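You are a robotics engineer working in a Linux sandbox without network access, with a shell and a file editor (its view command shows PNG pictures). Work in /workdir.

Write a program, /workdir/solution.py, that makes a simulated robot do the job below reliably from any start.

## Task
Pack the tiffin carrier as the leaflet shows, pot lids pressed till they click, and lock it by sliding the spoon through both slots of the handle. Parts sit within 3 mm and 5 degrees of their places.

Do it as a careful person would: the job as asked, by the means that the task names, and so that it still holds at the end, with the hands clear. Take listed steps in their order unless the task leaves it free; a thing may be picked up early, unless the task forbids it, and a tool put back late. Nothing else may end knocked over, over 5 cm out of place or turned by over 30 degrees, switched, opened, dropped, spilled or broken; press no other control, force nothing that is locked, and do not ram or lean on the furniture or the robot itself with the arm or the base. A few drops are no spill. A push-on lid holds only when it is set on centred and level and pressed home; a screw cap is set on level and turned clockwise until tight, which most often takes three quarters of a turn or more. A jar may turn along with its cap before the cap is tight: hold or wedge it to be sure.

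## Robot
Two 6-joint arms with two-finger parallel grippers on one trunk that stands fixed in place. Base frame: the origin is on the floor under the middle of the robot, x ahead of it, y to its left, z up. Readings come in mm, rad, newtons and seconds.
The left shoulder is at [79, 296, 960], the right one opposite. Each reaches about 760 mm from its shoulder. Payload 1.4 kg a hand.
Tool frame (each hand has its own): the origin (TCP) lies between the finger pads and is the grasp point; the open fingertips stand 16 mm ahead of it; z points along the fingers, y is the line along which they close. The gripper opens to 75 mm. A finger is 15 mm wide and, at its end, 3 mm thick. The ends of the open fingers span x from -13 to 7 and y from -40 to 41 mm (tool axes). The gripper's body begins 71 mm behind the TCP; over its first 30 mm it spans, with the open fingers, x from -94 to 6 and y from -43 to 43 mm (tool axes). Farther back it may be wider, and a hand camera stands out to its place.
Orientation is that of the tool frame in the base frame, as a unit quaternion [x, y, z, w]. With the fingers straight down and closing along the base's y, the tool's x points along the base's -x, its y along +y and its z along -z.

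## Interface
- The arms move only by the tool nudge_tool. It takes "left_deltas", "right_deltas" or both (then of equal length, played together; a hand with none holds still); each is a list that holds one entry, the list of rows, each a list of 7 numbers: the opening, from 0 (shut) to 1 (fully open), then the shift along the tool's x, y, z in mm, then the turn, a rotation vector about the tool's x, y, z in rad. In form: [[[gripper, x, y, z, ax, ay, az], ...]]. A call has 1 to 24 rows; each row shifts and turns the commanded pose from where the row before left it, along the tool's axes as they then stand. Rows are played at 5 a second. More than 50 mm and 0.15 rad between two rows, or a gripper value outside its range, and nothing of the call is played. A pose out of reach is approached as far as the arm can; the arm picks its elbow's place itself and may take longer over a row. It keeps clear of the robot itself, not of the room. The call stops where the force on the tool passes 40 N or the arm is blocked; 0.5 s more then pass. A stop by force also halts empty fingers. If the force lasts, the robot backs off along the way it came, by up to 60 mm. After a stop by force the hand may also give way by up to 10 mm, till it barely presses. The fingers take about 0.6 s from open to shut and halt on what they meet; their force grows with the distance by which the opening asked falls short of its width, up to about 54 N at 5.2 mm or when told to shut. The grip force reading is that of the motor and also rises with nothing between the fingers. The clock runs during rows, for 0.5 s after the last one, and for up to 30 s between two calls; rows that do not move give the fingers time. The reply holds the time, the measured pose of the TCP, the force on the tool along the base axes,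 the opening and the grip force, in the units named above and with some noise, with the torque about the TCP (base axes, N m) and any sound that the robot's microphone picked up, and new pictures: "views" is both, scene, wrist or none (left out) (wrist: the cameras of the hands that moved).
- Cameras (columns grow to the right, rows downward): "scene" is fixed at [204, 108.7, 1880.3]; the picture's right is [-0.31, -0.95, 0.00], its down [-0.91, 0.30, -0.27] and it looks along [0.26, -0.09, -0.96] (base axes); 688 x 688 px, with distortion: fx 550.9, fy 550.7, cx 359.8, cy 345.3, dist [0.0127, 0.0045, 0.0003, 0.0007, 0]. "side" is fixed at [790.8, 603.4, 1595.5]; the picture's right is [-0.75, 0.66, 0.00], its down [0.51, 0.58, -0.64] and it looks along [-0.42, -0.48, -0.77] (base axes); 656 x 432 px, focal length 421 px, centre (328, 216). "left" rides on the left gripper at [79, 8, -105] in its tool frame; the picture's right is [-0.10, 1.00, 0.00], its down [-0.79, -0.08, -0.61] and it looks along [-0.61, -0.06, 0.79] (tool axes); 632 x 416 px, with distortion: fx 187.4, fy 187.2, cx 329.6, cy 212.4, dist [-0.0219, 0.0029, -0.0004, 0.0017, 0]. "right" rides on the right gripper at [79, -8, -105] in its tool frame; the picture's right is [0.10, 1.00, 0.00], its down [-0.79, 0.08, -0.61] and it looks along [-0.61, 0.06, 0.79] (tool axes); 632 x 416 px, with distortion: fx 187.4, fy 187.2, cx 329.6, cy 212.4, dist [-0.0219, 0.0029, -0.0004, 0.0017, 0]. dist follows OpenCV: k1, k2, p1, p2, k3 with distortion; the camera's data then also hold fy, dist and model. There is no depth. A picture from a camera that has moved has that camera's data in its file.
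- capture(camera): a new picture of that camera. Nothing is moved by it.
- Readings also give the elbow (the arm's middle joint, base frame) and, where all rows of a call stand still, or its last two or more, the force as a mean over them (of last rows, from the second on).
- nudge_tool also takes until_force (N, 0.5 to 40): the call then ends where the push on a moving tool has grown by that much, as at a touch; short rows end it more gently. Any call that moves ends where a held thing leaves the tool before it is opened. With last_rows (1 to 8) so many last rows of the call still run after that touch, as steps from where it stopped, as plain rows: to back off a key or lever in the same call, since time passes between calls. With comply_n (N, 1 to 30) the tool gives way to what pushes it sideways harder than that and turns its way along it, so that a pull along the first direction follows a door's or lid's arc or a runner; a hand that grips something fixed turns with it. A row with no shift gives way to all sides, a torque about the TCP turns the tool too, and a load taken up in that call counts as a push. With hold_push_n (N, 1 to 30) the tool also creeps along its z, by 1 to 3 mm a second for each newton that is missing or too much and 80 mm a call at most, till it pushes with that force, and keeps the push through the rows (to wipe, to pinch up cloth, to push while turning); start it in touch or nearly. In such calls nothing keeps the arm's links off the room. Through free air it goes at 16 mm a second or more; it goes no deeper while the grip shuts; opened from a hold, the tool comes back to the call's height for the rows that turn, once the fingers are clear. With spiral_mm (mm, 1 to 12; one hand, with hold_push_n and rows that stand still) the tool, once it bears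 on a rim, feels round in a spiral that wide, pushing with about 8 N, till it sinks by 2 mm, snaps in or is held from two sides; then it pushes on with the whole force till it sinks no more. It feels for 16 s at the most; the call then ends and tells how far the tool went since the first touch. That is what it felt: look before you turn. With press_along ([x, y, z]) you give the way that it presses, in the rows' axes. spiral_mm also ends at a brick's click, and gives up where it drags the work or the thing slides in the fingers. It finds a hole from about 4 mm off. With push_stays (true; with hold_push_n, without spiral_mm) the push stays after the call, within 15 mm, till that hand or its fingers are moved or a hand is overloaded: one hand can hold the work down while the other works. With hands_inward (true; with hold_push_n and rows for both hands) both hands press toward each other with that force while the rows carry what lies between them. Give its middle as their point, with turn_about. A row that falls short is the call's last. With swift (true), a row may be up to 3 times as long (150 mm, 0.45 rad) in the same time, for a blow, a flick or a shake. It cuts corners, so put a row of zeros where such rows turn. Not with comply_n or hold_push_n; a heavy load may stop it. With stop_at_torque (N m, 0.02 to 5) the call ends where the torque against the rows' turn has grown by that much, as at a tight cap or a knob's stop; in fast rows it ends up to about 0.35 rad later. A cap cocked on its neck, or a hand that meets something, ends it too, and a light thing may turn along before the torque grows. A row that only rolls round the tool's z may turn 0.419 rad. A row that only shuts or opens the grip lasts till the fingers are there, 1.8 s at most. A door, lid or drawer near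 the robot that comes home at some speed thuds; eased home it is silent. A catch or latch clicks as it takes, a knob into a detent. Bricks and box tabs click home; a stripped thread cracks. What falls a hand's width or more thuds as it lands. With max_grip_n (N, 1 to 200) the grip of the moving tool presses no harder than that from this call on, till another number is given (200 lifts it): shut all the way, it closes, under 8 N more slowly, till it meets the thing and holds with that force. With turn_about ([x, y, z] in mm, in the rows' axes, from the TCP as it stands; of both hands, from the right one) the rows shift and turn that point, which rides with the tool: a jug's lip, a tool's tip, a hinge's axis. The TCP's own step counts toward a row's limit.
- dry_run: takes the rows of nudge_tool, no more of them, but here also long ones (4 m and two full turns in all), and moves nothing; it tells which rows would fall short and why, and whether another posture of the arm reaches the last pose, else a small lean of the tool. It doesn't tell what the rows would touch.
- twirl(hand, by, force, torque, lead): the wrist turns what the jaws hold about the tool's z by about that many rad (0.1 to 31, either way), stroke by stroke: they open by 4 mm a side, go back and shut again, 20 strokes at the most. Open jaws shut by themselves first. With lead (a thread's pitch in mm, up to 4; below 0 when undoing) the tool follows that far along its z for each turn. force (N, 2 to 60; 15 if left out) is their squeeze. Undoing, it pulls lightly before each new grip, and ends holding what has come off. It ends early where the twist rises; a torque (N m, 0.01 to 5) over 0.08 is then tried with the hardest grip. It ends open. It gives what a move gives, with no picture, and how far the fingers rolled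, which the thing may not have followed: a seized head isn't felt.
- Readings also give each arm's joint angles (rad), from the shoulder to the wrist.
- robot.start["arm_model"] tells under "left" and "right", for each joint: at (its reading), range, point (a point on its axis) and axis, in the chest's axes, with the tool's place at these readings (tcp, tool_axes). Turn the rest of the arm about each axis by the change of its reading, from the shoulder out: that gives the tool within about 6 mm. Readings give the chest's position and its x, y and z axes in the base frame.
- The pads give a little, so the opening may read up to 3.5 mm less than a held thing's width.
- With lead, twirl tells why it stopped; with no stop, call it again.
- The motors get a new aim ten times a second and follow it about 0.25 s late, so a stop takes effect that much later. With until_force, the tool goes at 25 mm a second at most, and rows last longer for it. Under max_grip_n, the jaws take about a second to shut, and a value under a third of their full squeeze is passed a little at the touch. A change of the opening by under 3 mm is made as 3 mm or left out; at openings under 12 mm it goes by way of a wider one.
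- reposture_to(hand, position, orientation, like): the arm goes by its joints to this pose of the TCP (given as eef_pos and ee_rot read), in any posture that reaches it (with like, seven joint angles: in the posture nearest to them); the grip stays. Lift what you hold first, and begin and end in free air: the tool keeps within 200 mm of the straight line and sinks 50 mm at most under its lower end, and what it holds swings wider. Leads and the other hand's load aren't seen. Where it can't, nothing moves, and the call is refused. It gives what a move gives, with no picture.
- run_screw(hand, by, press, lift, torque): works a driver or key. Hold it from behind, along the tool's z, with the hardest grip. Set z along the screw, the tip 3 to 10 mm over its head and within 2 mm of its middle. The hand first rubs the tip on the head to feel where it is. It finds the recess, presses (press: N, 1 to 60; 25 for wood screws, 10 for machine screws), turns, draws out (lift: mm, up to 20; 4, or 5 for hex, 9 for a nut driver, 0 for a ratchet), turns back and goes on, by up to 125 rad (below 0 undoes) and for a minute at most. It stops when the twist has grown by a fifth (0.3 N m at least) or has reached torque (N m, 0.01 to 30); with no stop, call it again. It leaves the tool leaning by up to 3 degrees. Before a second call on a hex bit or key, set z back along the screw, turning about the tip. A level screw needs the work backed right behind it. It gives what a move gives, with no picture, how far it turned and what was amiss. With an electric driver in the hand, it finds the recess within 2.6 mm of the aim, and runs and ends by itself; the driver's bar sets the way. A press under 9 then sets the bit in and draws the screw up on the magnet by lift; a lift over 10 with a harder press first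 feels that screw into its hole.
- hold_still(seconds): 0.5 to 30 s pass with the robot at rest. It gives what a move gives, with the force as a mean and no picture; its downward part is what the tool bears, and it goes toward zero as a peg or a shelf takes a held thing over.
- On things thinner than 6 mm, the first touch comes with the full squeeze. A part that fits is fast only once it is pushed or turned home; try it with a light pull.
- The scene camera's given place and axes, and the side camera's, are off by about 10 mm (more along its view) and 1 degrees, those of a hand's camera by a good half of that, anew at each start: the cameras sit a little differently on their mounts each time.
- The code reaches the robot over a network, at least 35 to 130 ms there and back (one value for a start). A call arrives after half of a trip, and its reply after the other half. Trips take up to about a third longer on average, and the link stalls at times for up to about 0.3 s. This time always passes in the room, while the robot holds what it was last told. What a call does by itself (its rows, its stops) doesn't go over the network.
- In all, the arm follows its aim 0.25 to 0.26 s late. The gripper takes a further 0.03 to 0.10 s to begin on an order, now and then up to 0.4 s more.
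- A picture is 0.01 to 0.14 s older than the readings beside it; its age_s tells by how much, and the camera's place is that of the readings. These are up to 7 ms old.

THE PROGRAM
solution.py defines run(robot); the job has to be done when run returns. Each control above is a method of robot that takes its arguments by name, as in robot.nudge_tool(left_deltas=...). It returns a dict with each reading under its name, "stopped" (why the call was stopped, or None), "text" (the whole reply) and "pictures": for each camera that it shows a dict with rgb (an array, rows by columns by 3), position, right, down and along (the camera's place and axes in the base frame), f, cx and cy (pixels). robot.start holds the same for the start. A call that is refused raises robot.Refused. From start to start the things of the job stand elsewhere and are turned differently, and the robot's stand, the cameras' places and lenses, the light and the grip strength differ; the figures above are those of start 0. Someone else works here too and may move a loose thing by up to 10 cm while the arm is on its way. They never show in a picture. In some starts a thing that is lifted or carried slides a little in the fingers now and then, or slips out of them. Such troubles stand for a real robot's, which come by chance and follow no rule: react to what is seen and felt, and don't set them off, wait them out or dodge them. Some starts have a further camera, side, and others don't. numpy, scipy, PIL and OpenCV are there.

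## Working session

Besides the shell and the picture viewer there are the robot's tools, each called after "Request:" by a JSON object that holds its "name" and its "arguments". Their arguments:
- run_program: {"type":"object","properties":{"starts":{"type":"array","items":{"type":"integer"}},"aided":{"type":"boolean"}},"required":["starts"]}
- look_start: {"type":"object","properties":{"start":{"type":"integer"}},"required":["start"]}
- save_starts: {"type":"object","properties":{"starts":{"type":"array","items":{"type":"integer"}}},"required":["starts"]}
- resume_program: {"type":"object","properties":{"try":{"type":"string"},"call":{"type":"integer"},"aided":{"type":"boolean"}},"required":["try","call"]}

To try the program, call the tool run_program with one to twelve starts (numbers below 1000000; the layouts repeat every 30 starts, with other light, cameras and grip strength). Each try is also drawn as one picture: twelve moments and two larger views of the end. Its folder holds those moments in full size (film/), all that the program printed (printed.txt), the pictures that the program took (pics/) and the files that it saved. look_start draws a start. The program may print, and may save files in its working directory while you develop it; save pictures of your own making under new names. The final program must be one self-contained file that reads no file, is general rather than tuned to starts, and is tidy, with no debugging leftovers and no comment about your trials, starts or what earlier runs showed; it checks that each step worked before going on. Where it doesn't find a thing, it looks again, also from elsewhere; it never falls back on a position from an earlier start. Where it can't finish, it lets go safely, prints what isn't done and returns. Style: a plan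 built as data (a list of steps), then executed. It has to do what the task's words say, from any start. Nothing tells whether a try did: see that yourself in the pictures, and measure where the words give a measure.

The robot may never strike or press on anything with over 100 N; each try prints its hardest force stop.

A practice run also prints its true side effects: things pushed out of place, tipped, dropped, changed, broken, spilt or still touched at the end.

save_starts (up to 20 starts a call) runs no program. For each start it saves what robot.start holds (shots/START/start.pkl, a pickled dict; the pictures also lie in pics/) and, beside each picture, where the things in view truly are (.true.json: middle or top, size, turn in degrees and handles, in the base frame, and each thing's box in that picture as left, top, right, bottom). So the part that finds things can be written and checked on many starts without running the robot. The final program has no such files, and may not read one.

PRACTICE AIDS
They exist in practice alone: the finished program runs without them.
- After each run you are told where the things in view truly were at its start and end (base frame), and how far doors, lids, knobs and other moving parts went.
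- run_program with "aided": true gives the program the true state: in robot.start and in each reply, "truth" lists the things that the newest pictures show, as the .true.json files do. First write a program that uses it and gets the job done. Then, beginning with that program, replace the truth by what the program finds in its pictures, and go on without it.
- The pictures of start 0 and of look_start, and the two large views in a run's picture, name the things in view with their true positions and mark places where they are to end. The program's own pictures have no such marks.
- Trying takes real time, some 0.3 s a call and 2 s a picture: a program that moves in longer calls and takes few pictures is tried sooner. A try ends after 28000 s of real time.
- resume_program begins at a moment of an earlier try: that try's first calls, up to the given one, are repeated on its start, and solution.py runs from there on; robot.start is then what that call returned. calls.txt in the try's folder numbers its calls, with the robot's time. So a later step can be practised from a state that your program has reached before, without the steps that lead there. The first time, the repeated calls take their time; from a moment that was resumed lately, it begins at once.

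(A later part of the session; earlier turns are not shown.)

```bash
cd /workdir; cat hooks.py
```

```text
# ================= DEV HOOKS =================
import pickle, time, base64, zlib, traceback, os
np.set_printoptions(precision=1, suppress=True, linewidth=200)
_print = print
class G: T = {}; robot = None; calls = 0; looks = 0; f = None; t0 = time.time(); last = None; limit = 9999; fails = 0
def log(*a, loud=False):
    _print(*a, file=G.f, flush=True)
    if loud: _print(*a)
class Proxy:
    start = property(lambda s: G.robot.start)
    def __getattr__(s, name):
        if name.startswith('__'): raise AttributeError(name)
        def call(**k):
            if G.calls > G.limit: raise Abort('too many calls')
            t = time.time(); r = getattr(G.robot, name)(**k); u = G.T.setdefault(name[:3], [0, 0]); G.dt = time.time() - t; u[0] += 1; u[1] += round(time.time() - t, 1); G.calls += 1; G.last = r
            if name == 'capture': G.data = r['pictures'][k['camera']]
            return r
        return call
import sys, types
_m = sys.modules.get('core') if __name__ == 'core' else types.ModuleType('core')
for _k, _v in list(globals().items()):
    if isinstance(_v, type) and _v.__module__ == __name__: _v.__module__ = 'core'; setattr(_m, _k, _v)
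sys.modules['core'] = _m
Body.__getstate__ = lambda b: {**b.__dict__, 'own_shape': b.own_shape if b.name == 'fingers' else None}
def _set(b, d):
    b.__dict__.update(d); b.own_shape = {n: s for n, s, _ in THINGS}.get(b.name, d.get('own_shape', d.get('shape')))
def _sets(s, d): s.__dict__.update({'scale': np.ones(3), 'gripped': s, **d})
Shape.__setstate__ = _sets
Body.__setstate__ = _set
def six(T): v = to_vector(T); return np.r_[v[:3], np.degrees(v[3:])]
def wrap(cls, name, after=None, before=None):
    f = getattr(cls, name)
    def g(*a, **k):
        if before: before(*a, **k)
        try: r = f(*a, **k)
        except Setback as e:
            if after and name in ('play',): after('STOP ' + str(e), *a, **k)
            raise
        if after: after(r, *a, **k)
        return r
    setattr(cls, name, g)
BASEKEYS = ('stopped', 'text', 'time_s', 'pictures', 'chest')
TN = {'pot': 'chutney pot', 'roll': 'pitha roll', 'divider': 'cross divider', 'white laddoo': 'white coconut laddoo', 'handle': 'carrier handle', 'spoon': 'locking spoon'}
def true_of(b, truth=None):
    c = [t for t in truth or G.last.get('truth', ()) if t['name'] == TN.get(b.name, b.name)]
    if not c: return ''
    t = min(c, key=lambda t: np.linalg.norm(t['centre'] - b.pose[:3, 3])); return 'T[%d %d %d y%d t%d]' % (*t['centre'], t['yaw'], t['tilt'])
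def v(a, n=1): return '[' + ' '.join(f'{x:.{n}f}' for x in a) + ']'
def a_play(r, arm, commands, **k):
    c = commands[-1]; rd = arm.flange.reading; L = G.last
    extra = {a: b for a, b in L.items() if not a.startswith(BASEKEYS + ('left_', 'right_', 'truth')) and 'allow' not in a}
    log(f'   c{G.calls} {arm.side[0]}{len(commands)} t{L["time_s"]:.1f} r{G.dt:.1f}', v(arm.pose[:3, 3]), 'lag', v(c[:3, 3] - rd[:3, 3]), '%.1f' % apart(c, rd)[1], 'F', v(arm.force, 0), f'g{arm.gap}/{L[arm.side + "_finger_force"]:.0f}', true_of(arm.load) if arm.load else '', r or '', extra or '', k or '')
    if r: log(L['text'][:1500])
wrap(Arm, 'play', a_play)
def a_creep(r, arm, target, *a, **k): m = arm.miss(target); log('   creep ->', v(m[:3]), v(np.degrees(m[3:])), '' if r else 'SHORT')
wrap(Arm, 'creep', a_creep)
def b_sight(w, picture, arm=None):
    G.before = {b: b.local.copy() for b in w.bodies}; G.hb = arm.pose if arm else None; G.looks += 1
    if DUMP:
        rob = w.robot; pickle.dump((zlib.compress(pickle.dumps((w, arm))), G.data, G.last.get('truth')), open(f'L{G.looks:03d}.pkl', 'wb'))
def a_sight(r, w, picture, arm=None):
    txt = ''
    for b in w.bodies:
        d = six(inverse(G.before[b]) @ b.local)
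        if b in G.focus or (b.seen > 100 and b.support < .25): txt += f' | {b.name} {b.seen:.0f} s{b.support:.2f} c{-1 if b.colour is None else b.colour:.1f} d{v(d)}'
    log(f'  LOOK {G.looks} c{G.calls}', arm.side[0] + ' hand%s fg%.2f' % (v(six(inverse(G.hb) @ arm.pose)), arm.fingers.support) if arm else 'scene', txt)
    if DUMP: pickle.dump((picture.pose, [(b.name, b.pose, b.seen, b.support) for b in w.bodies], arm and (arm.pose, arm.gap, arm.sign)), open(f'P{G.looks:03d}.pkl', 'wb'))
G.focus = ()
wrap(World, 'sight', a_sight, b_sight)
wrap(Job, 'watch', None, lambda job, arm, *b, **k: setattr(G, 'focus', b))
wrap(World, 'locate', None, lambda w, s, p: log(' locate', [b.name for b in s] if len(s) < 9 else 'all', len(p)))
def describe(T):
    z = T[:3, 2]; y = T[:3, 1]; h = np.degrees(np.arctan2(-y[0], y[1])); zz = inverse(turn(Z, h))[:3, :3] @ z
    return 'h%.0f p%.0f r%.0f' % (h, np.degrees(np.arcsin(zz[0])), np.degrees(np.arcsin(y[2])))
G.quiet = False
def a_choose(way, job, step, *a, **k):
    if G.quiet: return
    log(f' WAY {step.name} {way.arm.side} cost {way.cost:.1f} drop {way.drop} from', way.part.pose[:3, 3], 'pick', describe(way.origin @ way.grip), 'put', describe(job.goal(step) @ way.put_turn @ way.grip), 'grip', way.grip[:3, 3])
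wrap(Job, 'choose', a_choose)
def a_reh(r, job, place, limit): log(' REHEARSE', v(six(place)), '%.1f' % r, 'cpu %.0f' % time.process_time())
_reh = Job.rehearse
def rehearse(job, step, place, limit=np.inf):
    G.quiet = True; r = _reh(job, step, place, limit); G.quiet = False; a_reh(r, job, place, limit); return r
Job.rehearse = rehearse
wrap(Job, 'misfit', lambda r, job, part, step: log('  MISFIT', part.name, v(r), v(six(inverse(job.goal(step)) @ part.pose))))
def print(*a, **k):
    if 'file' not in k: _print('!!', *a, file=G.f, flush=True)
    _print(*a, **k)
def tpose(t): return pose(t['centre']) @ turn(Z, t['yaw'])
def report(job, step):
    F = job.frame.pose; txt = ''
    log('  FRAME', v(six(F)), *[f'| {b.name} {v(six(inverse(F) @ b.pose))} {true_of(b)}' for b in job.packed][-2:])
    truth = (G.last or {}).get('truth') or ()
    if step.action != 'pack' or not job.packed or not truth: return
    b = job.packed[-1]; ref = [t for t in truth if t['name'] == ('red tin' if step.name.startswith('pot') or step.name == 'green tin' else 'green tin')]
    mine = [t for t in truth if t['name'] == TN.get(b.name, b.name)]
    if mine and ref:
        t = min(mine, key=lambda t: np.linalg.norm(t['centre'] - b.pose[:3, 3])); R = pose(ref[0]['centre']) @ turn(Z, (ref[0]['yaw'] + 180) % 180 - 90)
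        log('  TRUE', b.name, v(carry(inverse(R), t['centre'])), 'yaw %.0f tilt %.0f' % ((t['yaw'] - yaw_of(R)) % 180 - 90, t['tilt']), 'basetilt', ref[0]['tilt'], 'est', v(six(inverse(job.goal(step)) @ b.pose)), 'goal', v(step.place[:3, 3]))
class Abort(Exception): pass
Job.ATTEMPTS = 4
def run(robot):
    G.robot = robot; G.f = open('log.txt', 'w'); first = 0
    key = round(robot.start['left_eef_pos'][0] + robot.start['right_eef_pos'][1], 1); steps = SUBSETS.get(key, SUBSETS[None])
    log('BEGIN', time.time(), key, steps)
    try:
        if STATE: job, first, G.calls, G.looks = pickle.loads(zlib.decompress(base64.b64decode(STATE)))
        else: job = Job(Proxy())
        G.limit = G.calls + 150 + 27 * len([k for k in steps if k >= first])
        for k in [k for k in steps if k >= first]:
            open(f'S{k:02d}.bin', 'wb').write(zlib.compress(pickle.dumps((job, k, G.calls, G.looks))))
            log(f'STEP {k} {PLAN[k].name} call {G.calls} real {time.time() - G.t0:.0f} cpu {time.process_time():.0f}', {a: (b[0], round(b[1])) for a, b in G.T.items()})
            ok = job.do(PLAN[k]); report(job, PLAN[k])
            if not ok:
                log('FAILED', k, PLAN[k].name, loud=True); G.fails += 1; job.finish()
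                if G.fails > 2 or any(a.load for a in job.world.arms) or PLAN[k].name.endswith('tin'): break
                job.packed += job.candidates(PLAN[k])[:1]
        open(f'S{k + 1:02d}.bin', 'wb').write(zlib.compress(pickle.dumps((job, k + 1, G.calls, G.looks))))
        job.finish(); log('DONE call', G.calls, loud=True)
    except Exception:
        log(traceback.format_exc()[-1500:]); print(traceback.format_exc().splitlines()[-1])
    log('END', G.calls, round(time.time() - G.t0), round(time.process_time()), G.T, (G.last or {}).get('time_s'), time.time())
_loc = World.locate
def _locked(w, s, p):
    import fcntl
    try: f = open('/tmp/loc%d' % (os.getpid() % 3), 'w'); fcntl.flock(f, fcntl.LOCK_EX)
    except OSError: f = None
    try: return _loc(w, s, p)
    finally: f and f.close()
World.locate = _locked
```

```bash
cd /workdir; for r in runs/034*; do echo $r; grep -E "max_grip_n': 1.5|!!" -A1 $r/log.txt | grep -E " c[0-9]+ |!!" | sed -E 's/ t[0-9.]+ r[0-9.]+//; s/lag.*F/F/' | cut -c1-150; done
```

```text
runs/034_start120
!! red tin: the red tin is not where it was
   c37 l18 [142.3 504.1 1008.9] F [-0 1 -1] g22.8/0    
!! pot: the left arm was stopped: stopped in row 4 (left hand): the held thing left the tool; the commanded pose is now the measured one
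   c157 l1 [346.6 -152.7 851.8] F [-0 -1 -0] g42.8/0    {'max_grip_n': 200}
   c485 r2 [424.5 -306.8 779.4] F [0 0 1] g19.2/2    {'max_grip_n': 1.5}
   c486 r4 [423.9 -307.2 832.7] F [0 -1 -1] g19.2/2 T[446 -290 822 y-90 t9]   
   c509 r2 [373.7 -313.1 780.7] F [-0 -0 -0] g19.6/1    {'max_grip_n': 1.5}
   c510 r4 [373.4 -314.7 834.7] F [-1 1 -1] g19.6/2 T[395 -291 822 y-90 t0]   
   c533 r2 [321.0 -304.5 781.2] F [0 -1 1] g19.0/2    {'max_grip_n': 1.5}
   c534 r4 [318.9 -305.3 835.0] F [-0 -0 -1] g19.0/2 T[340 -291 822 y-90 t0]   
!! spoon: the right arm was stopped: stopped in row 4 (right hand): the held thing left the tool; the commanded pose is now the measured one
   c615 r1 [329.0 -139.5 887.9] F [1 -0 -0] g44.2/0    {'max_grip_n': 200}
!! spoon: the frame is not where it was
   c660 r3 [430.9 -165.5 954.2] F [-1 0 -2] g32.1/54 T[474 -47 947 y-105 t6]   
!! spoon: the fingers missed the spoon
   c698 r1 [286.8 -111.6 779.4] F [0 0 0] g44.4/0    {'max_grip_n': 200}
!! spoon: the fingers missed the spoon
runs/034_start121
   c426 r2 [384.1 -460.4 781.2] F [-1 -0 1] g19.2/2    {'max_grip_n': 1.5}
   c427 r4 [384.2 -460.6 835.6] F [1 -1 -1] g19.2/3 T[392 -440 823 y-90 t0]   
   c449 r2 [489.8 -447.9 781.9] F [-2 0 -0] g18.7/3    {'max_grip_n': 1.5}
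   c450 r4 [488.7 -448.0 836.6] F [-0 0 -1] g18.7/3 T[498 -440 824 y-90 t0]   
   c472 r2 [436.9 -460.9 780.9] F [0 0 -0] g20.0/1    {'max_grip_n': 1.5}
!! roll: the fingers missed the roll
   c473 r1 [436.9 -460.9 781.0] F [-0 -1 0] g25.0/0    {'max_grip_n': 200}
   c487 r2 [437.1 -462.3 782.6] F [0 -1 -1] g19.5/2    {'max_grip_n': 1.5}
   c488 r4 [436.3 -463.4 835.5] F [3 -0 -1] g19.5/2 T[446 -439 822 y-90 t0]   
runs/034_start122
   c407 r2 [357.7 -465.8 783.4] F [0 -0 2] g19.1/3    {'max_grip_n': 1.5}
   c408 r4 [357.1 -465.3 836.6] F [0 -1 -2] g19.1/3 T[345 -439 822 y-90 t0]   
   c426 r2 [409.1 -453.5 781.1] F [-4 1 2] g18.7/3    {'max_grip_n': 1.5}
   c427 r4 [409.4 -452.9 834.5] F [-1 -1 -1] g18.7/3 T[398 -440 822 y-90 t0]   
   c446 r2 [303.2 -458.6 782.3] F [0 0 0] g19.1/2    {'max_grip_n': 1.5}
   c447 r4 [302.4 -458.1 836.4] F [-0 -1 -2] g19.1/2 T[291 -439 823 y-90 t0]   
runs/034_start123
   c508 r2 [371.1 -371.8 779.2] F [-3 -1 2] g19.8/3  STOP the right arm was stopped: stopped in row 2 (right hand): the held thing left the tool; the 
!! roll: the fingers missed the roll
   c510 r1 [371.2 -371.9 779.6] F [0 -1 -0] g24.8/0    {'max_grip_n': 200}
   c524 r2 [424.1 -370.7 779.9] F [1 0 0] g19.5/3    {'max_grip_n': 1.5}
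   c525 r4 [423.8 -372.9 832.0] F [0 0 -1] g19.5/3 T[446 -341 821 y-90 t4]   
   c546 r2 [370.8 -371.2 778.9] F [-0 0 -0] g19.5/0    {'max_grip_n': 1.5}
!! roll: the fingers missed the roll
   c547 r1 [371.6 -371.0 779.4] F [-1 0 1] g25.5/0    {'max_grip_n': 200}
   c561 r2 [369.4 -371.3 780.2] F [-0 0 1] g18.5/0    {'max_grip_n': 1.5}
!! roll: the fingers missed the roll
   c562 r1 [369.4 -371.4 780.3] F [1 0 -0] g25.5/0    {'max_grip_n': 200}
   c579 r2 [370.8 -372.5 779.4] F [-0 0 -1] g18.5/0    {'max_grip_n': 1.5}
!! roll: the fingers missed the roll
   c580 r1 [370.8 -372.6 779.4] F [-0 -1 0] g25.5/0    {'max_grip_n': 200}
   c594 r2 [370.5 -365.0 780.3] F [-0 -1 1] g18.5/0    {'max_grip_n': 1.5}
!! roll: the fingers missed the roll
   c612 r2 [473.3 -371.0 780.6] F [-1 1 2] g19.0/3    {'max_grip_n': 1.5}
   c613 r4 [471.8 -370.8 831.9] F [0 -1 -1] g19.0/2 T[495 -339 820 y-90 t0]   
runs/034_start133
!! carrier lid: the fingers missed the carrier lid
   c249 l1 [593.1 122.4 810.5] F [4 -2 0] g37.9/0    {'max_grip_n': 200}
   c422 r2 [481.4 -475.6 781.6] F [-1 1 -0] g19.7/2  STOP the right arm was stopped: stopped in row 2 (right hand): the held thing left the tool; the 
   c444 r2 [428.7 -468.1 780.7] F [2 -0 2] g19.9/2    {'max_grip_n': 1.5}
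   c445 r4 [429.0 -468.0 833.4] F [-1 0 -2] g19.9/1 T[446 -489 821 y-90 t0]   
   c464 r2 [375.8 -475.4 782.5] F [-0 -0 1] g19.3/2    {'max_grip_n': 1.5}
   c465 r4 [375.0 -474.8 835.2] F [-0 -0 -1] g19.3/2 T[392 -489 821 y-90 t0]   
runs/034_start142
!! pot: the frame has been moved
   c83 r18 [142.0 -504.5 1007.7] F [-1 2 -2] g52.0/0    
!! white laddoo: the white laddoo is not where it was
   c356 r11 [140.0 -503.8 1008.4] F [-0 2 -2] g49.3/0    
   c416 r2 [391.9 -343.2 781.1] F [-0 -1 1] g19.4/2    {'max_grip_n': 1.5}
   c417 r4 [393.0 -343.5 834.8] F [2 1 -2] g19.4/2 T[398 -340 823 y-90 t0]   
   c436 r2 [339.4 -326.6 782.2] F [0 0 -0] g18.9/3    {'max_grip_n': 1.5}
   c437 r4 [338.5 -326.0 835.3] F [1 -0 -1] g18.9/3 T[343 -340 822 y-90 t0]   
   c454 r2 [286.9 -339.8 781.4] F [1 1 -0] g19.2/3    {'max_grip_n': 1.5}
   c455 r4 [286.7 -338.8 835.3] F [1 -2 -2] g19.2/2 T[291 -340 823 y-90 t0]   
runs/034_start145
   c414 r2 [417.2 -440.5 781.0] F [-0 1 1] g19.9/2    {'max_grip_n': 1.5}
   c415 r4 [417.0 -440.4 834.1] F [-0 -0 -2] g19.9/2 T[394 -440 822 y-90 t0]   
   c433 r2 [519.0 -432.1 781.8] F [-1 1 1] g19.2/2    {'max_grip_n': 1.5}
   c434 r4 [518.1 -431.9 834.9] F [-1 -0 -0] g19.2/2 T[496 -440 821 y-90 t0]   
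   c455 r2 [466.8 -441.0 780.6] F [1 0 1] g18.5/3    {'max_grip_n': 1.5}
   c456 r4 [467.2 -440.7 834.3] F [2 0 -2] g18.5/3 T[445 -440 823 y-90 t0]   
```

```bash
cd /workdir; cat gr.py; python3 lg.py 034_start120 22 22 | cut -c1-260 | head -120
```

```text
import re,glob,sys
kind=sys.argv[1]
for f in sorted(glob.glob('runs/0*/log.txt')):
    name='';out=[];L=open(f).read().split('\n'); prev=None; way=''
    for i,l in enumerate(L):
        m=re.match(r'STEP \d+ (.*) call',l)
        if m: name=m.group(1)
        if l.startswith(' WAY'): way=re.search(r'pick h\S+ (p\S+ r\S+)',l); way=way.group(1).replace(' ','') if way else ''
        m=re.match(r'\s+c(\d+) (\w)(\d+) t([\d.]+) .* g([\d.]+)/(\d+)(.*)',l)
        if m and kind in name:
            g=float(m.group(5))
            if 'max_grip' in l and prev and g<prev[0]-3:
                n=re.search(r"max_grip_n': ([\d.]+)",l).group(1)
                nxt=[re.search(r' g([\d.]+/\d+)',x).group(1) for x in L[i+1:i+40] if re.match(r'\s+c\d+ ',x)][:1]
                out.append(f"{m.group(2)}{prev[0]:.0f}>{g}/{m.group(6)}{'S' if 'STOP' in l else ''}(n{float(n):g},{float(m.group(4))-prev[1]:.1f}s,{way})")
            prev=(g,float(m.group(4)))
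    if out: print(f.split('/')[1],' '.join(out))
STEP 22 spoon call 600
WAY spoon right cost 2.3 drop 0 from [306.   57.5 775.3] pick h90 p30 r0 put h75 p30 r0 grip [ -0.  -92.9   6.7]
c601 l9 [405.8 140.2 1022.4] lag [-1.7 -1.9 0.7] 0.3 F [1 -0 -0] g27.9
c602 l9 [337.4 230.8 1018.2] lag [0.4 -0.8 1.8] 0.3 F [-1 -1 -1] g27.9
c603 l9 [272.0 322.1 1016.7] lag [1.3 -0.7 0.7] 0.3 F [-0 -0 -2] g27.9
c604 l9 [209.5 413.2 1012.9] lag [-1.1 -0.7 0.5] 0.2 F [-0 -0 -0] g27.9
c605 l9 [141.3 504.3 1007.8] lag [-0.2 -0.9 1.8] 0.5 F [-0 -2 -1] g27.9
c606 r22 [305.3 -34.3 839.4] lag [1.2 0.5 -1.3] 0.9 F [-3 -2 0] g25.0
c607 r1 [305.9 -34.2 839.6] lag [0.6 0.5 -1.5] 0.8 F [1 0 0] g46.1
LOOK 175 c608 r h[0.3 0.6 -0.3] fg0.47  | spoon 241 s0.59 d[0 -0.3 0 0 0 0.2]
c609 r2 [306.4 -34.0 812.0] lag [0.1 0.1 -1.4] 0.9 F [-0 -1 1] g46.1
c610 r3 [305.7 -35.2 782.8] lag [0.4 0 -1.9] 0.5 F [-2 -1 -0] g46.1
c611 r2 [305.7 -35.4 782.7] lag [0.4 0.2 -1.8] 0.6 F [-1 -1 1] g32.5
c612 r4 [304.6 -36.2 836.5] lag [1.4 0.8 -0.4] 0.8 F [1 1 -1] g32.5 T[324 77 827 y-90 t0]
LOOK 176 c613 r h[0.8 0.1 0.1] fg0.53  | spoon 143 s0.28 d[-0.5 0 -1.4 -0.9 0.1 0.6]
LOOK 177 c613 r h[0.8 0.1 0.1] fg0.53  | spoon 140 s0.31 d[-1.0 0.1 -3.1 -2.1 -0.1 0.7]
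c614 r11 [329.2 -139.3 888.2] lag [82.0 -112.9 58.5] 7.6 F [0 0 -1] g0 T[341 6 761 y-108 t2] STOP the right arm was stopped: stopped in row 4 (right hand): the held thing left the tool; the commanded pose is now the measured one
!! spoon: the right arm was stopped: stopped in row 4 (right hand): the held thing left the tool; the commanded pose is now the measured one
c615 r1 [329.0 -139.5 887.9] lag [0.2 0.2 0.3] 0.1 F [1 -0 -0] g44.2
c616 r23 [143.3 -504.8 1007.1] lag [-0.6 0.5 1.3] 0.5 F [-0 1 -1] g44.2
locate ['spoon'] 1
LOOK 178 c617 scene  | spoon 244 s0.62 d[0.8 -1.3 0 0 0 -0.5]
c618 r15 [263.4 -76.9 1010.5] lag [-2.9 0.5 -1.3] 0.4 F [-2 -2 -1] g44.2
LOOK 179 c619 r h[-0.1 0 -0.1] fg0.56  | spoon 248 s0.53 d[-0.1 -0.9 0 0 0 0]
c620 r15 [140.8 -502.6 1006.8] lag [-0.4 -1.2 1.7] 0.4 F [-0 1 -2] g44.2
WAY spoon right cost 2.9 drop 0 from [320.  -11.3 774.7] pick h72 p30 r0 put h75 p30 r0 grip [ -0.  -92.9   6.7]
c622 r25 [289.0 -101.1 837.0] lag [0.6 1.3 -0.1] 0.2 F [-2 -2 0] g44.2
c623 r1 [289.1 -101.1 837.0] lag [0.5 1.3 -0.1] 0.2 F [-1 -0 1] g44.2
LOOK 180 c624 r h[0.2 -0.1 -0.1] fg0.52
LOOK 181 c624 r h[0 -0.1 -0.1] fg0.52  | spoon 253 s0.31 d[2.7 -9.2 -0.1 0.2 0 -0.1]
c625 r1 [289.1 -108.8 835.6] lag [0.8 0.3 0.7] 0.1 F [1 1 0] g44.2
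LOOK 182 c626 r h[0 0.4 0.1] fg0.50  | spoon 238 s0.31 d[0.3 -0.4 0 0 0 0.1]
c627 r2 [290.1 -109.2 809.4] lag [-0.1 0.4 -0.8] 0.2 F [-1 -1 1] g44.2
c628 r3 [290.6 -108.6 781.2] lag [-0.1 -0.6 -0.6] 0.4 F [-1 0 0] g44.2
c629 r2 [289.8 -108.1 780.2] lag [0.7 -1.1 0.4] 0.3 F [0 1 -0] g32.1
c630 r4 [287.7 -108.9 832.6] lag [2.1 0.5 2.1] 0.2 F [1 1 -2] g32.1 T[349 2 814 y-115 t1]
LOOK 183 c631 r h[0.3 -0.5 -0.2] fg0.50  | spoon 150 s0.14 d[0 0.2 0 0 0 0]
LOOK 184 c631 r h[0.3 -0.5 -0.1] fg0.50  | spoon 128 s0.44 d[8.7 -1.7 -11.3 -3.9 -0.2 -5.3]
c632 r10 [410.5 -249.3 951.9] lag [-1.3 1.0 1.6] 0.4 F [-3 0 -1] g32.1 T[457 -130 939 y-106 t2]
LOOK 185 c633 r h[-0.1 0.4 0.1] fg0.55  | spoon 128 s0.53 d[0.7 0.2 0.3 0.2 -0.2 -0.4]
c634 r2 [412.8 -234.3 951.9] lag [-0.1 0.9 2.0] 0.2 F [-1 -0 -0] g32.1 T[459 -116 939 y-106 t2]
LOOK 186 c635 r h[0.1 -0.2 -0.1] fg0.57  | spoon 132 s0.54 d[0.2 0.2 0.2 0.2 -0.1 -0.1]
c636 r1 [413.2 -227.9 952.4] lag [1.4 4.3 1.8] 0.8 F [-3 -3 -1] g32.1 T[460 -111 940 y-106 t3]
c637 r1 [412.6 -227.3 952.0] lag [3.1 5.9 2.2] 1.9 F [-3 -2 -0] g32.1 T[459 -111 940 y-106 t3]
c638 r1 [412.3 -227.0 950.8] lag [4.9 7.6 3.6] 2.7 F [0 -3 -1] g32.1 T[459 -111 939 y-106 t3]
c639 r1 [410.9 -228.0 950.7] lag [1.4 1.9 1.9] 0.4 F [4 -0 1] g32.1 T[458 -111 939 y-106 t3]
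creep -> [3.8 3.6 1.6] [0 -1.4 -0.5] SHORT
c640 r1 [411.7 -234.3 951.6] lag [1.3 0.6 2.0] 0.5 F [-2 0 -2] g32.1 T[457 -115 942 y-106 t4]
LOOK 187 c641 r h[-0.1 0.2 0] fg0.56  | spoon 136 s0.48 d[-0.2 0.3 2.4 1.6 0.1 0.1]
c642 r1 [412.2 -234.5 955.4] lag [1.2 0.2 0.5] 0.2 F [-2 0 -1] g32.1 T[459 -117 944 y-106 t3]
c643 r1 [411.9 -234.5 954.0] lag [1.7 -0.2 0.9] 0.3 F [2 1 -0] g32.1 T[459 -117 942 y-106 t3]
c644 r1 [412.2 -234.8 953.8] lag [1.8 -0.3 1.1] 0.2 F [-2 -0 -1] g32.1 T[459 -117 942 y-106 t3]
c645 r1 [415.3 -228.2 954.6] lag [1.5 2.6 0.3] 0.4 F [-3 -1 -1] g32.1 T[463 -112 943 y-106 t3]
c646 r1 [415.0 -227.4 953.3] lag [1.7 3.8 1.2] 0.8 F [-2 -3 -1] g32.1 T[463 -111 942 y-107 t3]
c647 r1 [415.0 -227.4 952.7] lag [1.8 5.2 2.4] 1.8 F [-3 -1 -1] g32.1 T[462 -111 941 y-107 t4]
c648 r1 [414.1 -226.9 952.5] lag [2.8 6.0 3.4] 2.3 F [1 -1 0] g32.1 T[462 -111 941 y-107 t4]
LOOK 188 c649 r h[0.3 -0.2 0.2] fg0.61  | spoon 140 s0.54 d[0.1 0.3 2.5 1.8 0.3 -0.1] | frame 143 s0.26 d[-1.4 1.9 0 0 0 0.1]
c650 r2 [416.4 -212.5 951.8] lag [4.6 8.5 4.2] 2.5 F [-2 -4 -1] g32.1 T[463 -97 941 y-106 t4]
c651 r1 [416.4 -212.5 953.1] lag [6.1 10.5 3.7] 3.1 F [-3 -5 -2] g32.1 T[463 -97 941 y-106 t3]
c652 r1 [417.1 -211.3 952.1] lag [6.9 11.1 4.5] 3.4 F [1 -4 1] g32.1 T[464 -96 941 y-107 t4]
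c653 r1 [418.2 -210.3 953.5] lag [6.8 11.2 3.7] 3.8 F [-2 -4 -2] g32.1 T[465 -95 942 y-107 t3]
LOOK 189 c654 r h[0 -0.1 0.1] fg0.61  | spoon 140 s0.53 d[0.2 0.3 1.8 1.2 0.1 -0.2]
LOOK 190 c654 r h[0.1 -0.1 0.2] fg0.61  | spoon 143 s0.53 d[0.1 0.5 1.7 1.2 0.1 -0.2] | frame 130 s0.29 d[-3.0 14.5 0.1 -0.2 0.1 1.1]
c655 r3 [430.7 -173.5 952.9] lag [4.8 10.6 4.5] 3.0 F [-4 -4 -2] g32.1 T[477 -58 942 y-106 t3]
c656 r3 [440.4 -137.4 955.0] lag [4.3 10.4 3.2] 2.8 F [1 -4 -1] g32.1 T[485 -22 943 y-105 t3]
c657 r1 [440.3 -137.2 954.6] lag [3.6 10 2.8] 2.7 F [-2 -3 -2] g32.1 T[485 -22 942 y-105 t3]
c658 r1 [439.4 -136.8 954.0] lag [3.8 9.2 3.0] 3.0 F [2 -3 0] g32.1 T[485 -21 942 y-105 t3]
LOOK 191 c659 r h[0.2 -0.3 0.1] fg0.57  | spoon 132 s0.47 d[0.2 0.5 0.8 0.8 -0.1 -0.2]
LOOK 192 c659 r h[0.3 -0.4 0.1] fg0.57  | spoon 136 s0.47 d[0.2 0.4 0.9 0.8 -0.1 -0.2] | frame 190 s02 d[1.1 0 0 0 0 0]
LOOK 193 c659 r h[0.4 -0.4 0.2] fg0.57  | spoon 141 s0.49 d[0.3 0.3 1.1 0.8 -0.2 -0.2] | frame 137 s0.17 d[-3.3 51.9 0.7 -0.5 0.3 4.1]
LOOK 194 c659 r h[0.1 0 0] fg0.57  | spoon 145 s0.49 d[0.1 0.3 0.2 0.3 -0.1 -0.1] | frame 126 s0.24 d[1.3 8.5 0.1 0.1 0.1 -1.1]
LOOK 195 c659 r h[7.7 -3.8 -12.4] fg0.57  | spoon 133 s0.48 d[0.3 0.1 1.1 0.8 -0.2 -0.2] | frame 176 s03 d[0.5 -1.4 0 0.1 0 0]
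LOOK 196 c659 r h[0.7 -0.5 0.1] fg0.57  | spoon 139 s0.48 d[0.1 0.4 0.2 0.3 -0.1 -0.1]
!! spoon: the frame is not where it was
c660 r3 [430.9 -165.5 954.2] lag [2.0 1.5 2.2] 0.5 F [-1 0 -2] g32.1 T[474 -47 947 y-105 t6]
c661 r4 [419.0 -206.4 954.3] lag [1.8 0 1.5] 0.1 F [0 0 -1] g32.1 T[465 -89 946 y-106 t6]
c662 r1 [419.4 -209.7 954.7] lag [0.9 0.5 0.4] 0.1 F [2 0 1] g32.1 T[465 -91 945 y-106 t5]
c663 r2 [413.5 -226.3 952.6] lag [1.9 0 0.4] 0.4 F [2 1 0] g32.1 T[462 -109 944 y-107 t6]
c664 r1 [413.5 -235.0 951.0] lag [1.2 0.8 1.3] 0.2 F [2 1 0] g32.1 T[460 -117 948 y-106 t9]
c665 r2 [411.6 -248.0 951.3] lag [-0.1 -0.5 1.6] 0.3 F [2 0 1] g32.1 T[459 -129 948 y-107 t9]
c666 r7 [288.7 -108.6 842.0] lag [2.3 -0.2 0.7] 0.3 F [0 -0 1] g32.1 T[339 7 832 y-109 t5]
c667 r1 [289.1 -109.0 829.2] lag [1.4 0.2 0] 0.1 F [-0 2 1] g32.1 T[339 7 819 y-109 t4]
c668 r2 [289.7 -108.1 814.8] lag [1.4 -0.6 -0.3] 0.3 F [-1 -0 1] g32.1 T[340 8 805 y-109 t4]
c669 r2 [290.4 -108.5 799.5] lag [1.2 -0.6 0.5] 0.1 F [-0 -0 0] g32.1 T[341 7 789 y-109 t4]
c670 r1 [289.9 -109.6 787.0] lag [2.0 0.4 -0.4] 0.1 F [1 1 0] g32.1 T[341 6 776 y-109 t4]
c671 r1 [290.1 -109.3 786.9] lag [1.8 0.1 -0.3] 0.1 F [-1 0 -0] g44.0
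c672 r3 [291.2 -109.3 816.1] lag [0.7 0 0.5] 0.1 F [0 -0 -3] g44.0
c673 r24 [142.9 -503.5 1008.1] lag [-0.2 -1.0 1.4] 0.2 F [-0 -1 1] g44.0
locate ['spoon'] 1
LOOK 197 c674 scene  | spoon 244 s0.61 d[1.0 -0.9 0 0 0 1.4] | frame 73 s0.19 d[-5.7 -1.0 0 0 0 0]
c675 l13 [322.4 155.1 1011.8] lag [-0.9 -2.2 -1.3] 0.4 F [-3 1 -2] g27.9
LOOK 198 c676 l h[-0.7 -0.1 0.1] fg0.54  | spoon 237 s0.28 d[-0.3 -0.1 0 0 0 0.1] | frame 141 s0.16 d[-12.5 -45.7 0.1 0.1 0 10.4]
c677 l13 [140.9 503.3 1007.2] lag [-0.1 -1.3 1.9] 0.6 F [-2 -2 -3] g27.9
locate [] 2
LOOK 199 c677 scene  | spoon 244 s0.61 d[0.1 0 0 0 0 0] | frame 86 s0.31 d[41.5 119.1 0 -0.2 -0.3 -10]
c678 l12 [435.1 165.5 1011.6] lag [-1.4 -1.1 -1.6] 0.4 F [-2 1 -1] g27.9
LOOK 200 c679 l h[-0.2 0.1 -0.2] fg0.59  | spoon 387 s0.33 d[0 0.1 0 0 0 -0.1]
c680 l12 [141.5 504.1 1005.6] lag [-0.6 -1.3 2.8] 0.6 F [-1 -3 -2] g27.9
locate [] 3
LOOK 201 c680 scene
c681 l12 [432.0 165.3 1011.9] lag [1.2 -1.2 -1.5] 0.7 F [-3 1 -2] g27.9
LOOK 202 c682 l h[-0.1 0.3 -0.2] fg0.57
c683 l12 [143.4 503.4 1008.2] lag [-1.4 -0.8 0.5] 0.4 F [-0 -1 -1] g27.9
locate [] 4
LOOK 203 c683 scene
c684 l12 [434.1 163.4 1011.2] lag [-0.8 0.8 -1.9] 0.5 F [1 -0 -1] g27.9
LOOK 204 c685 l h[0.1 0.3 -0.2] fg0.58
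c686 l12 [143.6 506.6 1005.0] lag [-2.4 -2.6 3.0] 0.4 F [-1 -2 -2] g27.9
locate [] 5
LOOK 205 c686 scene
c687 l12 [388.1 182.3 1011.9] lag [-0.7 -2.6 -1.6] 0.5 F [-4 0 -1] g27.9
LOOK 206 c688 l h[-0.3 -0.3 0] fg0.54  | spoon 304 s0.33 d[-0.1 0 0 0 0 0]
c689 l12 [139.8 503.3 1005.7] lag [0.2 -1.4 3.1] 0.8 F [-1 -2 -2] g27.9
WAY spoon right cost 4.9 drop 0 from [320.4 -10.3 774.6] pick h70 p45 r0 put h76 p44 r-0 grip [ -0.  -93.9   5.3]
c690 r24 [287.8 -101.3 835.3] lag [1.6 2.1 0.5] 0.4 F [-1 -1 -0] g44.0
c691 r1 [287.6 -101.3 835.3] lag [1.8 2.1 0.5] 0.4 F [0 0 0] g47.1
LOOK 207 c692 r h[0.1 -0.1 -0.1] fg0.56
LOOK 208 c692 r h[-0.3 -0.1 -0.2] fg0.56  | spoon 224 s0.24 d[4.2 -12.7 -0.2 0.3 0 -0.6]
c693 r1 [287.7 -112.1 833.8] lag [0.9 1.1 1.1] 0.4 F [2 1 -1] g47.1
LOOK 209 c694 r h[-0.1 0.2 0] fg0.56  | spoon 204 s0.24 d[0.1 -0.8 0 0.1 0 0.1]
```

```bash
cd /workdir; ls runs | tail -22; python3 gr.py roll | tail -32; sed -n '/c507/,/c511/p' runs/034_start123/log.txt | cut -c1-400; cat extra.py | head -70
```

```text
030_start93
030_start94
030_start95
030_start98
030_start99
031_start37
031_start43
031_start92
031_start93
032_start35
032_start37
032_start92
032_start93
033_start35
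033_start92
034_start120
034_start121
034_start122
034_start123
034_start133
034_start142
034_start145
026_start31 r32>17.7/7S(n3,2.1s,p40r10) r32>19.4/3(n3,2.0s,p40r10) r32>17.7/2S(n3,2.0s,p40r-0) r32>17.7/7S(n3,2.2s,p40r-10) r32>19.9/2(n3,1.8s,p40r-10)
026_start33 r42>32.2/0(n200,0.9s,p30r-20) r32>19.9/3(n3,2.8s,p30r-20) r32>19.6/2(n3,2.0s,p40r-10) r32>19.9/2(n3,2.0s,p40r-10) r32>17.9/5S(n3,1.9s,p40r-10) r32>20.2/2(n3,1.7s,p40r-20) r32>19.9/2(n3,1.8s,p40r-20)
026_start35 r32>17.9/6S(n3,2.1s,p40r10) r32>19.6/3(n3,2.3s,p40r10) r32>13.2/12S(n3,2.1s,p40r-0) r32>16.8/0(n3,1.8s,p20r-10) r32>18.8/0(n3,1.8s,p30r0) r32>16.8/0(n3,2.0s,p30r0) r32>16.8/1(n3,2.0s,p30r-10) r32>16.8/0(n3,1.8s,p30r-10) r32>16.8/1(n3,1.8s,p30r-10)
026_start37 r42>31.7/0(n200,2.1s,p40r10) r32>13.3/7S(n3,2.2s,p40r10) r32>16.6/0(n3,1.9s,p40r10) r32>18.7/14S(n3,2.0s,p40r10) r32>19.5/3(n3,2.1s,p40r10) r32>17.7/0S(n3,2.2s,p40r-10) r32>18.7/0(n3,1.9s,p40r-10) r32>16.6/1(n3,1.9s,p40r-10)
026_start43 r32>18.4/0S(n3,2.2s,p30r-0) r32>17.2/0(n3,1.7s,p30r-0) r32>16.6/1(n3,2.0s,p30r-0) r32>16.6/0(n3,2.0s,p30r0) r32>19.6/3(n3,1.9s,p30r-10) r32>18.6/5(n3,1.8s,p40r-10)
026_start52 r42>32.6/0(n200,1.2s,p40r-0) r33>17.6/5(n3,2.2s,p40r-0) r32>19.5/3(n3,2.0s,p40r-10) r32>18.6/4(n3,2.1s,p40r-10)
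028_start32 r32>19.2/3(n200,1.3s,p30r10) r32>18.0/4S(n200,1.2s,p30r-0) r32>18.7/4(n200,1.6s,p20r-10)
028_start33 r42>31.9/0(n200,1.2s,p40r-0) r32>17.9/4S(n200,1.2s,p40r-0) r32>18.5/4S(n200,1.3s,p40r-10) r32>17.6/8S(n200,1.8s,p40r-20)
028_start34 r32>18.9/3(n200,1.4s,p20r10) r32>18.2/4(n200,1.7s,p20r0) r32>18.9/4(n200,1.3s,p20r-10)
028_start46 r32>19.0/2(n200,1.4s,p30r10) r32>18.2/4S(n200,1.4s,p30r-0) r32>18.2/5S(n200,1.3s,p30r-10)
029_start55 r32>19.0/3(n200,1.1s,p40r-10) r32>18.1/5S(n200,1.6s,p30r-10) r32>18.8/4(n200,1.2s,p40r10)
029_start63 r42>31.8/0(n200,1.0s,p40r-20) r32>18.6/6S(n200,1.2s,p40r-20) r32>19.2/3(n200,1.2s,p40r-10) r32>18.0/5(n200,1.5s,p30r-10)
029_start65 r32>18.0/6S(n200,1.6s,p30r-10) r32>18.0/4(n200,1.4s,p40r-0) r32>17.7/6S(n200,1.0s,p40r10)
029_start68 r43>31.7/0(n200,0.9s,p20r-20) r32>17.4/9S(n200,1.4s,p20r-20) r32>17.8/7S(n200,1.0s,p20r-20) r32>18.0/6(n200,1.3s,p-0r10)
029_start73 r32>19.2/4(n200,1.5s,p40r-10) r32>19.0/4(n200,1.3s,p30r-10) r32>18.5/5S(n200,1.2s,p40r10)
029_start78 r32>18.9/3(n200,1.3s,p20r-10) r32>17.8/5(n200,1.4s,p20r0) r32>18.4/5S(n200,1.1s,p20r10)
029_start82 r42>32.4/0(n200,1.1s,p40r-10) r32>19.2/4(n200,1.4s,p40r-10) r32>18.0/6S(n200,1.3s,p30r-10) r32>17.6/5S(n200,1.1s,p40r10)
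029_start89 r32>18.7/3S(n200,1.1s,p40r-10) r32>17.8/5(n200,1.4s,p40r-10) r32>17.8/4S(n200,0.9s,p40r-0)
030_start103 r32>17.7/6S(n200,1.1s,p35r-10) r32>18.0/5(n200,1.6s,p35r-0) r32>18.0/6S(n200,1.2s,p35r10)
030_start63 r42>31.5/0(n200,1.3s,p40r-20) r32>19.2/4(n200,1.4s,p40r-20) r32>18.9/4(n200,1.9s,p40r-10) r32>18.0/4S(n200,1.4s,p45r0)
030_start90 r41>32.5/0(n200,1.2s,p40r-10) r32>19.0/3(n200,1.4s,p40r-10) r32>17.7/5(n200,1.6s,p40r-0) r32>18.2/5S(n200,1.2s,p40r10)
030_start92 r32>18.6/0S(n200,1.5s,p25r-10) r32>19.2/3(n200,1.5s,p30r-10) r32>18.9/3S(n200,1.3s,p35r0) r32>18.9/0(n200,1.4s,p35r-0) r32>19.5/4(n200,1.3s,p15r-10) r32>18.3/0(n200,1.5s,p15r0) r32>18.3/0(n200,1.4s,p25r-0) r32>18.3/0(n200,1.4s,p25r0) r32>18.3/0(n200,1.4s,p30r-0)
030_start93 r42>31.7/0(n200,1.3s,p40r-20) r32>18.4/0S(n200,1.4s,p40r-20) r32>18.4/1(n200,1.3s,p40r-20) r32>18.7/0(n200,1.4s,p35r-20) r32>18.7/0(n200,1.4s,p40r-10) r32>18.7/0(n200,1.3s,p40r-10) r32>17.6/5S(n200,1.3s,p45r-0)
030_start95 r32>18.2/5S(n200,1.4s,p30r-10) r32>18.7/3(n200,1.8s,p30r-0) r32>18.4/4S(n200,1.3s,p30r10)
030_start98 r42>31.6/0(n200,1.3s,p35r-10) r32>19.0/3(n200,1.5s,p40r-10) r32>18.7/3S(n200,1.3s,p35r-0) r32>18.4/5S(n200,1.4s,p35r10)
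034_start120 r41>31.6/0(n200,1.0s,p40r-10) r32>25.7/0(n200,1.0s,p40r-10) r26>19.2/2(n1.5,1.6s,p40r-10) r32>25.2/0(n200,0.8s,p40r0) r25>19.6/1(n1.5,1.2s,p40r0) r32>25.5/0(n200,1.0s,p35r0) r26>19.0/2(n1.5,1.2s,p35r0)
034_start121 r32>25.7/0(n200,0.8s,p40r-5) r26>19.2/2(n1.5,1.2s,p40r-5) r32>25.2/0(n200,1.0s,p35r-0) r25>18.7/3(n1.5,1.3s,p35r-0) r32>25.7/0(n200,1.0s,p30r-0) r26>20.0/1(n1.5,1.3s,p30r-0) r32>26.0/0(n200,1.0s,p30r-0) r26>19.5/2(n1.5,1.3s,p30r-0)
034_start122 r32>25.4/0(n200,1.1s,p30r-5) r25>19.1/3(n1.5,1.4s,p30r-5) r32>25.2/0(n200,1.1s,p30r0) r25>18.7/3(n1.5,1.0s,p30r0) r32>25.6/0(n200,1.1s,p15r-0) r26>19.1/2(n1.5,1.0s,p15r-0)
034_start123 r41>32.2/0(n200,1.0s,p45r-10) r32>25.2/0(n200,1.0s,p45r-10) r25>19.8/3S(n1.5,1.2s,p45r-10) r32>25.8/0(n200,1.0s,p45r-10) r26>19.5/3(n1.5,1.3s,p45r-10) r32>25.5/0(n200,0.9s,p45r-5) r26>19.5/0(n1.5,1.0s,p45r-5) r32>25.5/0(n200,1.2s,p45r-5) r26>18.5/0(n1.5,1.2s,p45r-5) r32>25.5/0(n200,0.9s,p45r-5) r26>18.5/0(n1.5,1.2s,p45r-5) r32>25.5/0(n200,1.0s,p40r-10) r26>18.5/0(n1.5,1.2s,p40r-10) r32>25.5/0(n200,0.8s,p40r-0) r26>19.0/3(n1.5,1.1s,p40r-0)
034_start133 r32>25.3/0(n200,0.9s,p40r-5) r25>19.7/2S(n1.5,1.3s,p40r-5) r32>25.8/0(n200,1.0s,p40r-0) r26>19.9/2(n1.5,1.0s,p40r-0) r32>25.9/0(n200,1.0s,p30r0) r26>19.3/2(n1.5,1.2s,p30r0)
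034_start142 r41>32.0/0(n200,1.0s,p35r-0) r32>25.8/0(n200,0.9s,p35r-0) r26>19.4/2(n1.5,1.2s,p35r-0) r32>25.3/0(n200,0.8s,p30r-0) r25>18.9/3(n1.5,1.1s,p30r-0) r32>25.8/0(n200,1.0s,p25r0) r26>19.2/3(n1.5,0.9s,p25r0)
034_start145 r32>25.5/0(n200,0.8s,p40r-10) r26>19.9/2(n1.5,1.0s,p40r-10) r32>25.9/0(n200,0.8s,p40r-0) r26>19.2/2(n1.5,1.0s,p40r-0) r32>25.2/0(n200,1.0s,p35r-0) r25>18.5/3(n1.5,1.2s,p35r-0)
   c507 r1 t683.3 r2.1 [370.7 -371.8 779.0] lag [2.0 -2.1 -1.0] 0.2 F [-1 1 -1] g25.2/0    {'max_grip_n': 200}
   c508 r2 t684.5 r3.4 [371.1 -371.8 779.2] lag [1.6 -2.1 -1.2] 0.3 F [-3 -1 2] g19.8/3  STOP the right arm was stopped: stopped in row 2 (right hand): the held thing left the tool; the commanded pose is now the measured one  {'max_grip_n': 1.5}
time_s: 684.5
left_eef_pos: [174.3, 515.1, 1009.0]
left_ee_rot: [-0.562, 0.827, -0.002, -0.003]
left_wrist_force: [0.0, -1.2, -0.7]
left_mean force: [-0.34, -0.77, -0.76]
left_ft_torque: [0.0, -0.01, -0.04]
left_finger_gap: 16.5
left_finger_force: 0.0
left_joint angles: [-1.1, 0.068, 0.0, 1.642, 1.438, 1.569, 0.094]
left_elbow: [76.9, 334.0, 1223.0]
right_eef_pos: [390.2, -347.0, 777.1]
right_ee_rot: [0.616, 0.686, -0.336, 0.195]
right_wrist_force: [-3.0, -1.1, 1.8]
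right_mean force: [0.37, 0.26, 0.17]
right_ft_torque: [0.04, -0.01, 0.01]
right_finger_gap: 19.8
right_finger_force: 2.9
right_joint angles: [0.105, 0.721, 0.0, 1.799, 0.923, 2.32, 1.688]
right_elbow: [253.0, -279.9, 1157.9]
right joints allow a turn about the tool's z of: [0.349, -3.84]
chest position: [0.1, 0.1, 959.9]
chest axes: [[1.0, 0.0, 0.0], [0.0, 1.0, 0.0], [0.0, 0.0, 1.0]]
stopped in row 2 (right hand): the held thing left the tool; the commanded pose is now the measured one
   c509 r2 t685.5 r2.8 [371.2 -371.8 779.6] lag [-0.1 0.0 -0.4] 0.0 F [-1 -0 0] g19.8/0    
!! roll: the fingers missed the roll
   c510 r1 t686.4 r2.6 [371.2 -371.9 779.6] lag [-0.1 0.1 -0.4] 0.0 F [0 -1 -0] g24.8/0    {'max_grip_n': 200}
   c511 r2 t687.4 r2.6 [377.1 -373.7 802.9] lag [0.5 -0.4 2.5] 0.2 F [-0 0 -1] g24.8/0    

def run(robot):
    G.robot = robot; G.f = open('log.txt', 'w')
    job = Job(Proxy()); job.find_lost(); w = job.world; arm = w.arms[1]; H = HANDLING['roll']
    rolls = sorted([b for b in w.bodies if b.name == 'roll'], key=lambda b: b.pose[0, 3])
    def order(opening, n, rows=2):
        arm.opening = opening; t = G.last['time_s']
        try: arm.play([arm.command] * rows, max_grip_n=n); s = ''
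        except Setback: s = 'S'
        return f"{arm.gap}/{arm.squeeze:.1f}{s}({G.last['time_s'] - t:.1f})"
    for part, mode in zip(rolls, 'BCA'):
        g = shift(0, 0, 10.3) @ ACROSS @ nip(2.5, 13, 30)
        way = min(part.shape.turns, key=lambda t: -arm.room((part.pose @ t @ g)[None])[0])
        part.settle(None, part.pose @ way, doubt(2, .3, .3, 2))
        job.travel(arm, drawn_back(part.pose @ g, 55)); arm.open_to(32); job.watch(arm, part)
        arm.creep(drawn_back(part.pose @ g, 55), 2.5); job.watch(arm, part)
        arm.creep(part.pose @ g, 1.2, leg=30, give=8); txt = mode + ':'
        gaps, forces, stops = [], [], 0
        for k in range(24):
            pre, n = {'B': (22.6, 1.5), 'C': (25.6, 1.5), 'A': (22.6, 200)}[mode]
            r = order(pre, 200, 1).split('/')[0] + '>' + order(19.55, n)
            if k % 2 or 'S' in r:
                c = arm.command
                try: arm.slide(moved(c, 20 * Z)); r += f'^{arm.gap}/{arm.squeeze:.1f}'; arm.slide(c); r += f'v{arm.gap}/{arm.squeeze:.1f}'
                except Setback: r += 'LOST'; arm.slide(c)
            txt += ' ' + r; gaps.append(arm.gap); forces.append(arm.squeeze); stops += 'S' in r
            broken = max(forces[-3:]) < 0.4 and len(forces) > 2
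            arm.open_to(32)
            if broken: break
        log(txt); log(mode, len(gaps), 'gap', np.percentile(gaps, [0, 10, 50, 90, 100]), 'F', np.percentile(forces, [0, 10, 50, 90, 100]), 'S', stops, 'BROKEN' * broken, loud=True)
        arm.creep(drawn_back(arm.pose, 55), 6)
```

```bash
cd /workdir; RAW=1 python3 ov2.py 2 2 034_start123:134 034_start123:143; cat ov2.py | head -40
```

```text
# ov2.py scale cols run:look[:body[:half]] ... crops around a body (default whole picture), with and without dots
from off import *
s=float(sys.argv[1]); ims=[]
for a in sys.argv[3:]:
    a=a.split(':'); w,arm,p,_=look(a[0],int(a[1])); box=None
    if len(a)>2:
        B=[b for b in w.bodies if b.name==a[2].replace('_',' ')]; b=min(B,key=lambda b:np.linalg.norm(b.pose[:3,3]-(arm.pose[:3,3] if arm else 0)))
        h=int(a[3]) if len(a)>3 else 60; c=p.project(carry(b.pose,b.shape.outline(np.array([0,0,900.]))[0])).mean(0); x=int(np.clip(c[0],h,p.width-h)); y=int(np.clip(c[1],h,p.height-h)); box=(x-h,y-h,x+h,y+h)
    for d in ([False,True] if os.environ.get('RAW') else [True]): ims.append(overlay(w,arm,p,s,box,d,':'.join(a[:2])))
save(grid(ims,int(sys.argv[2])))
```

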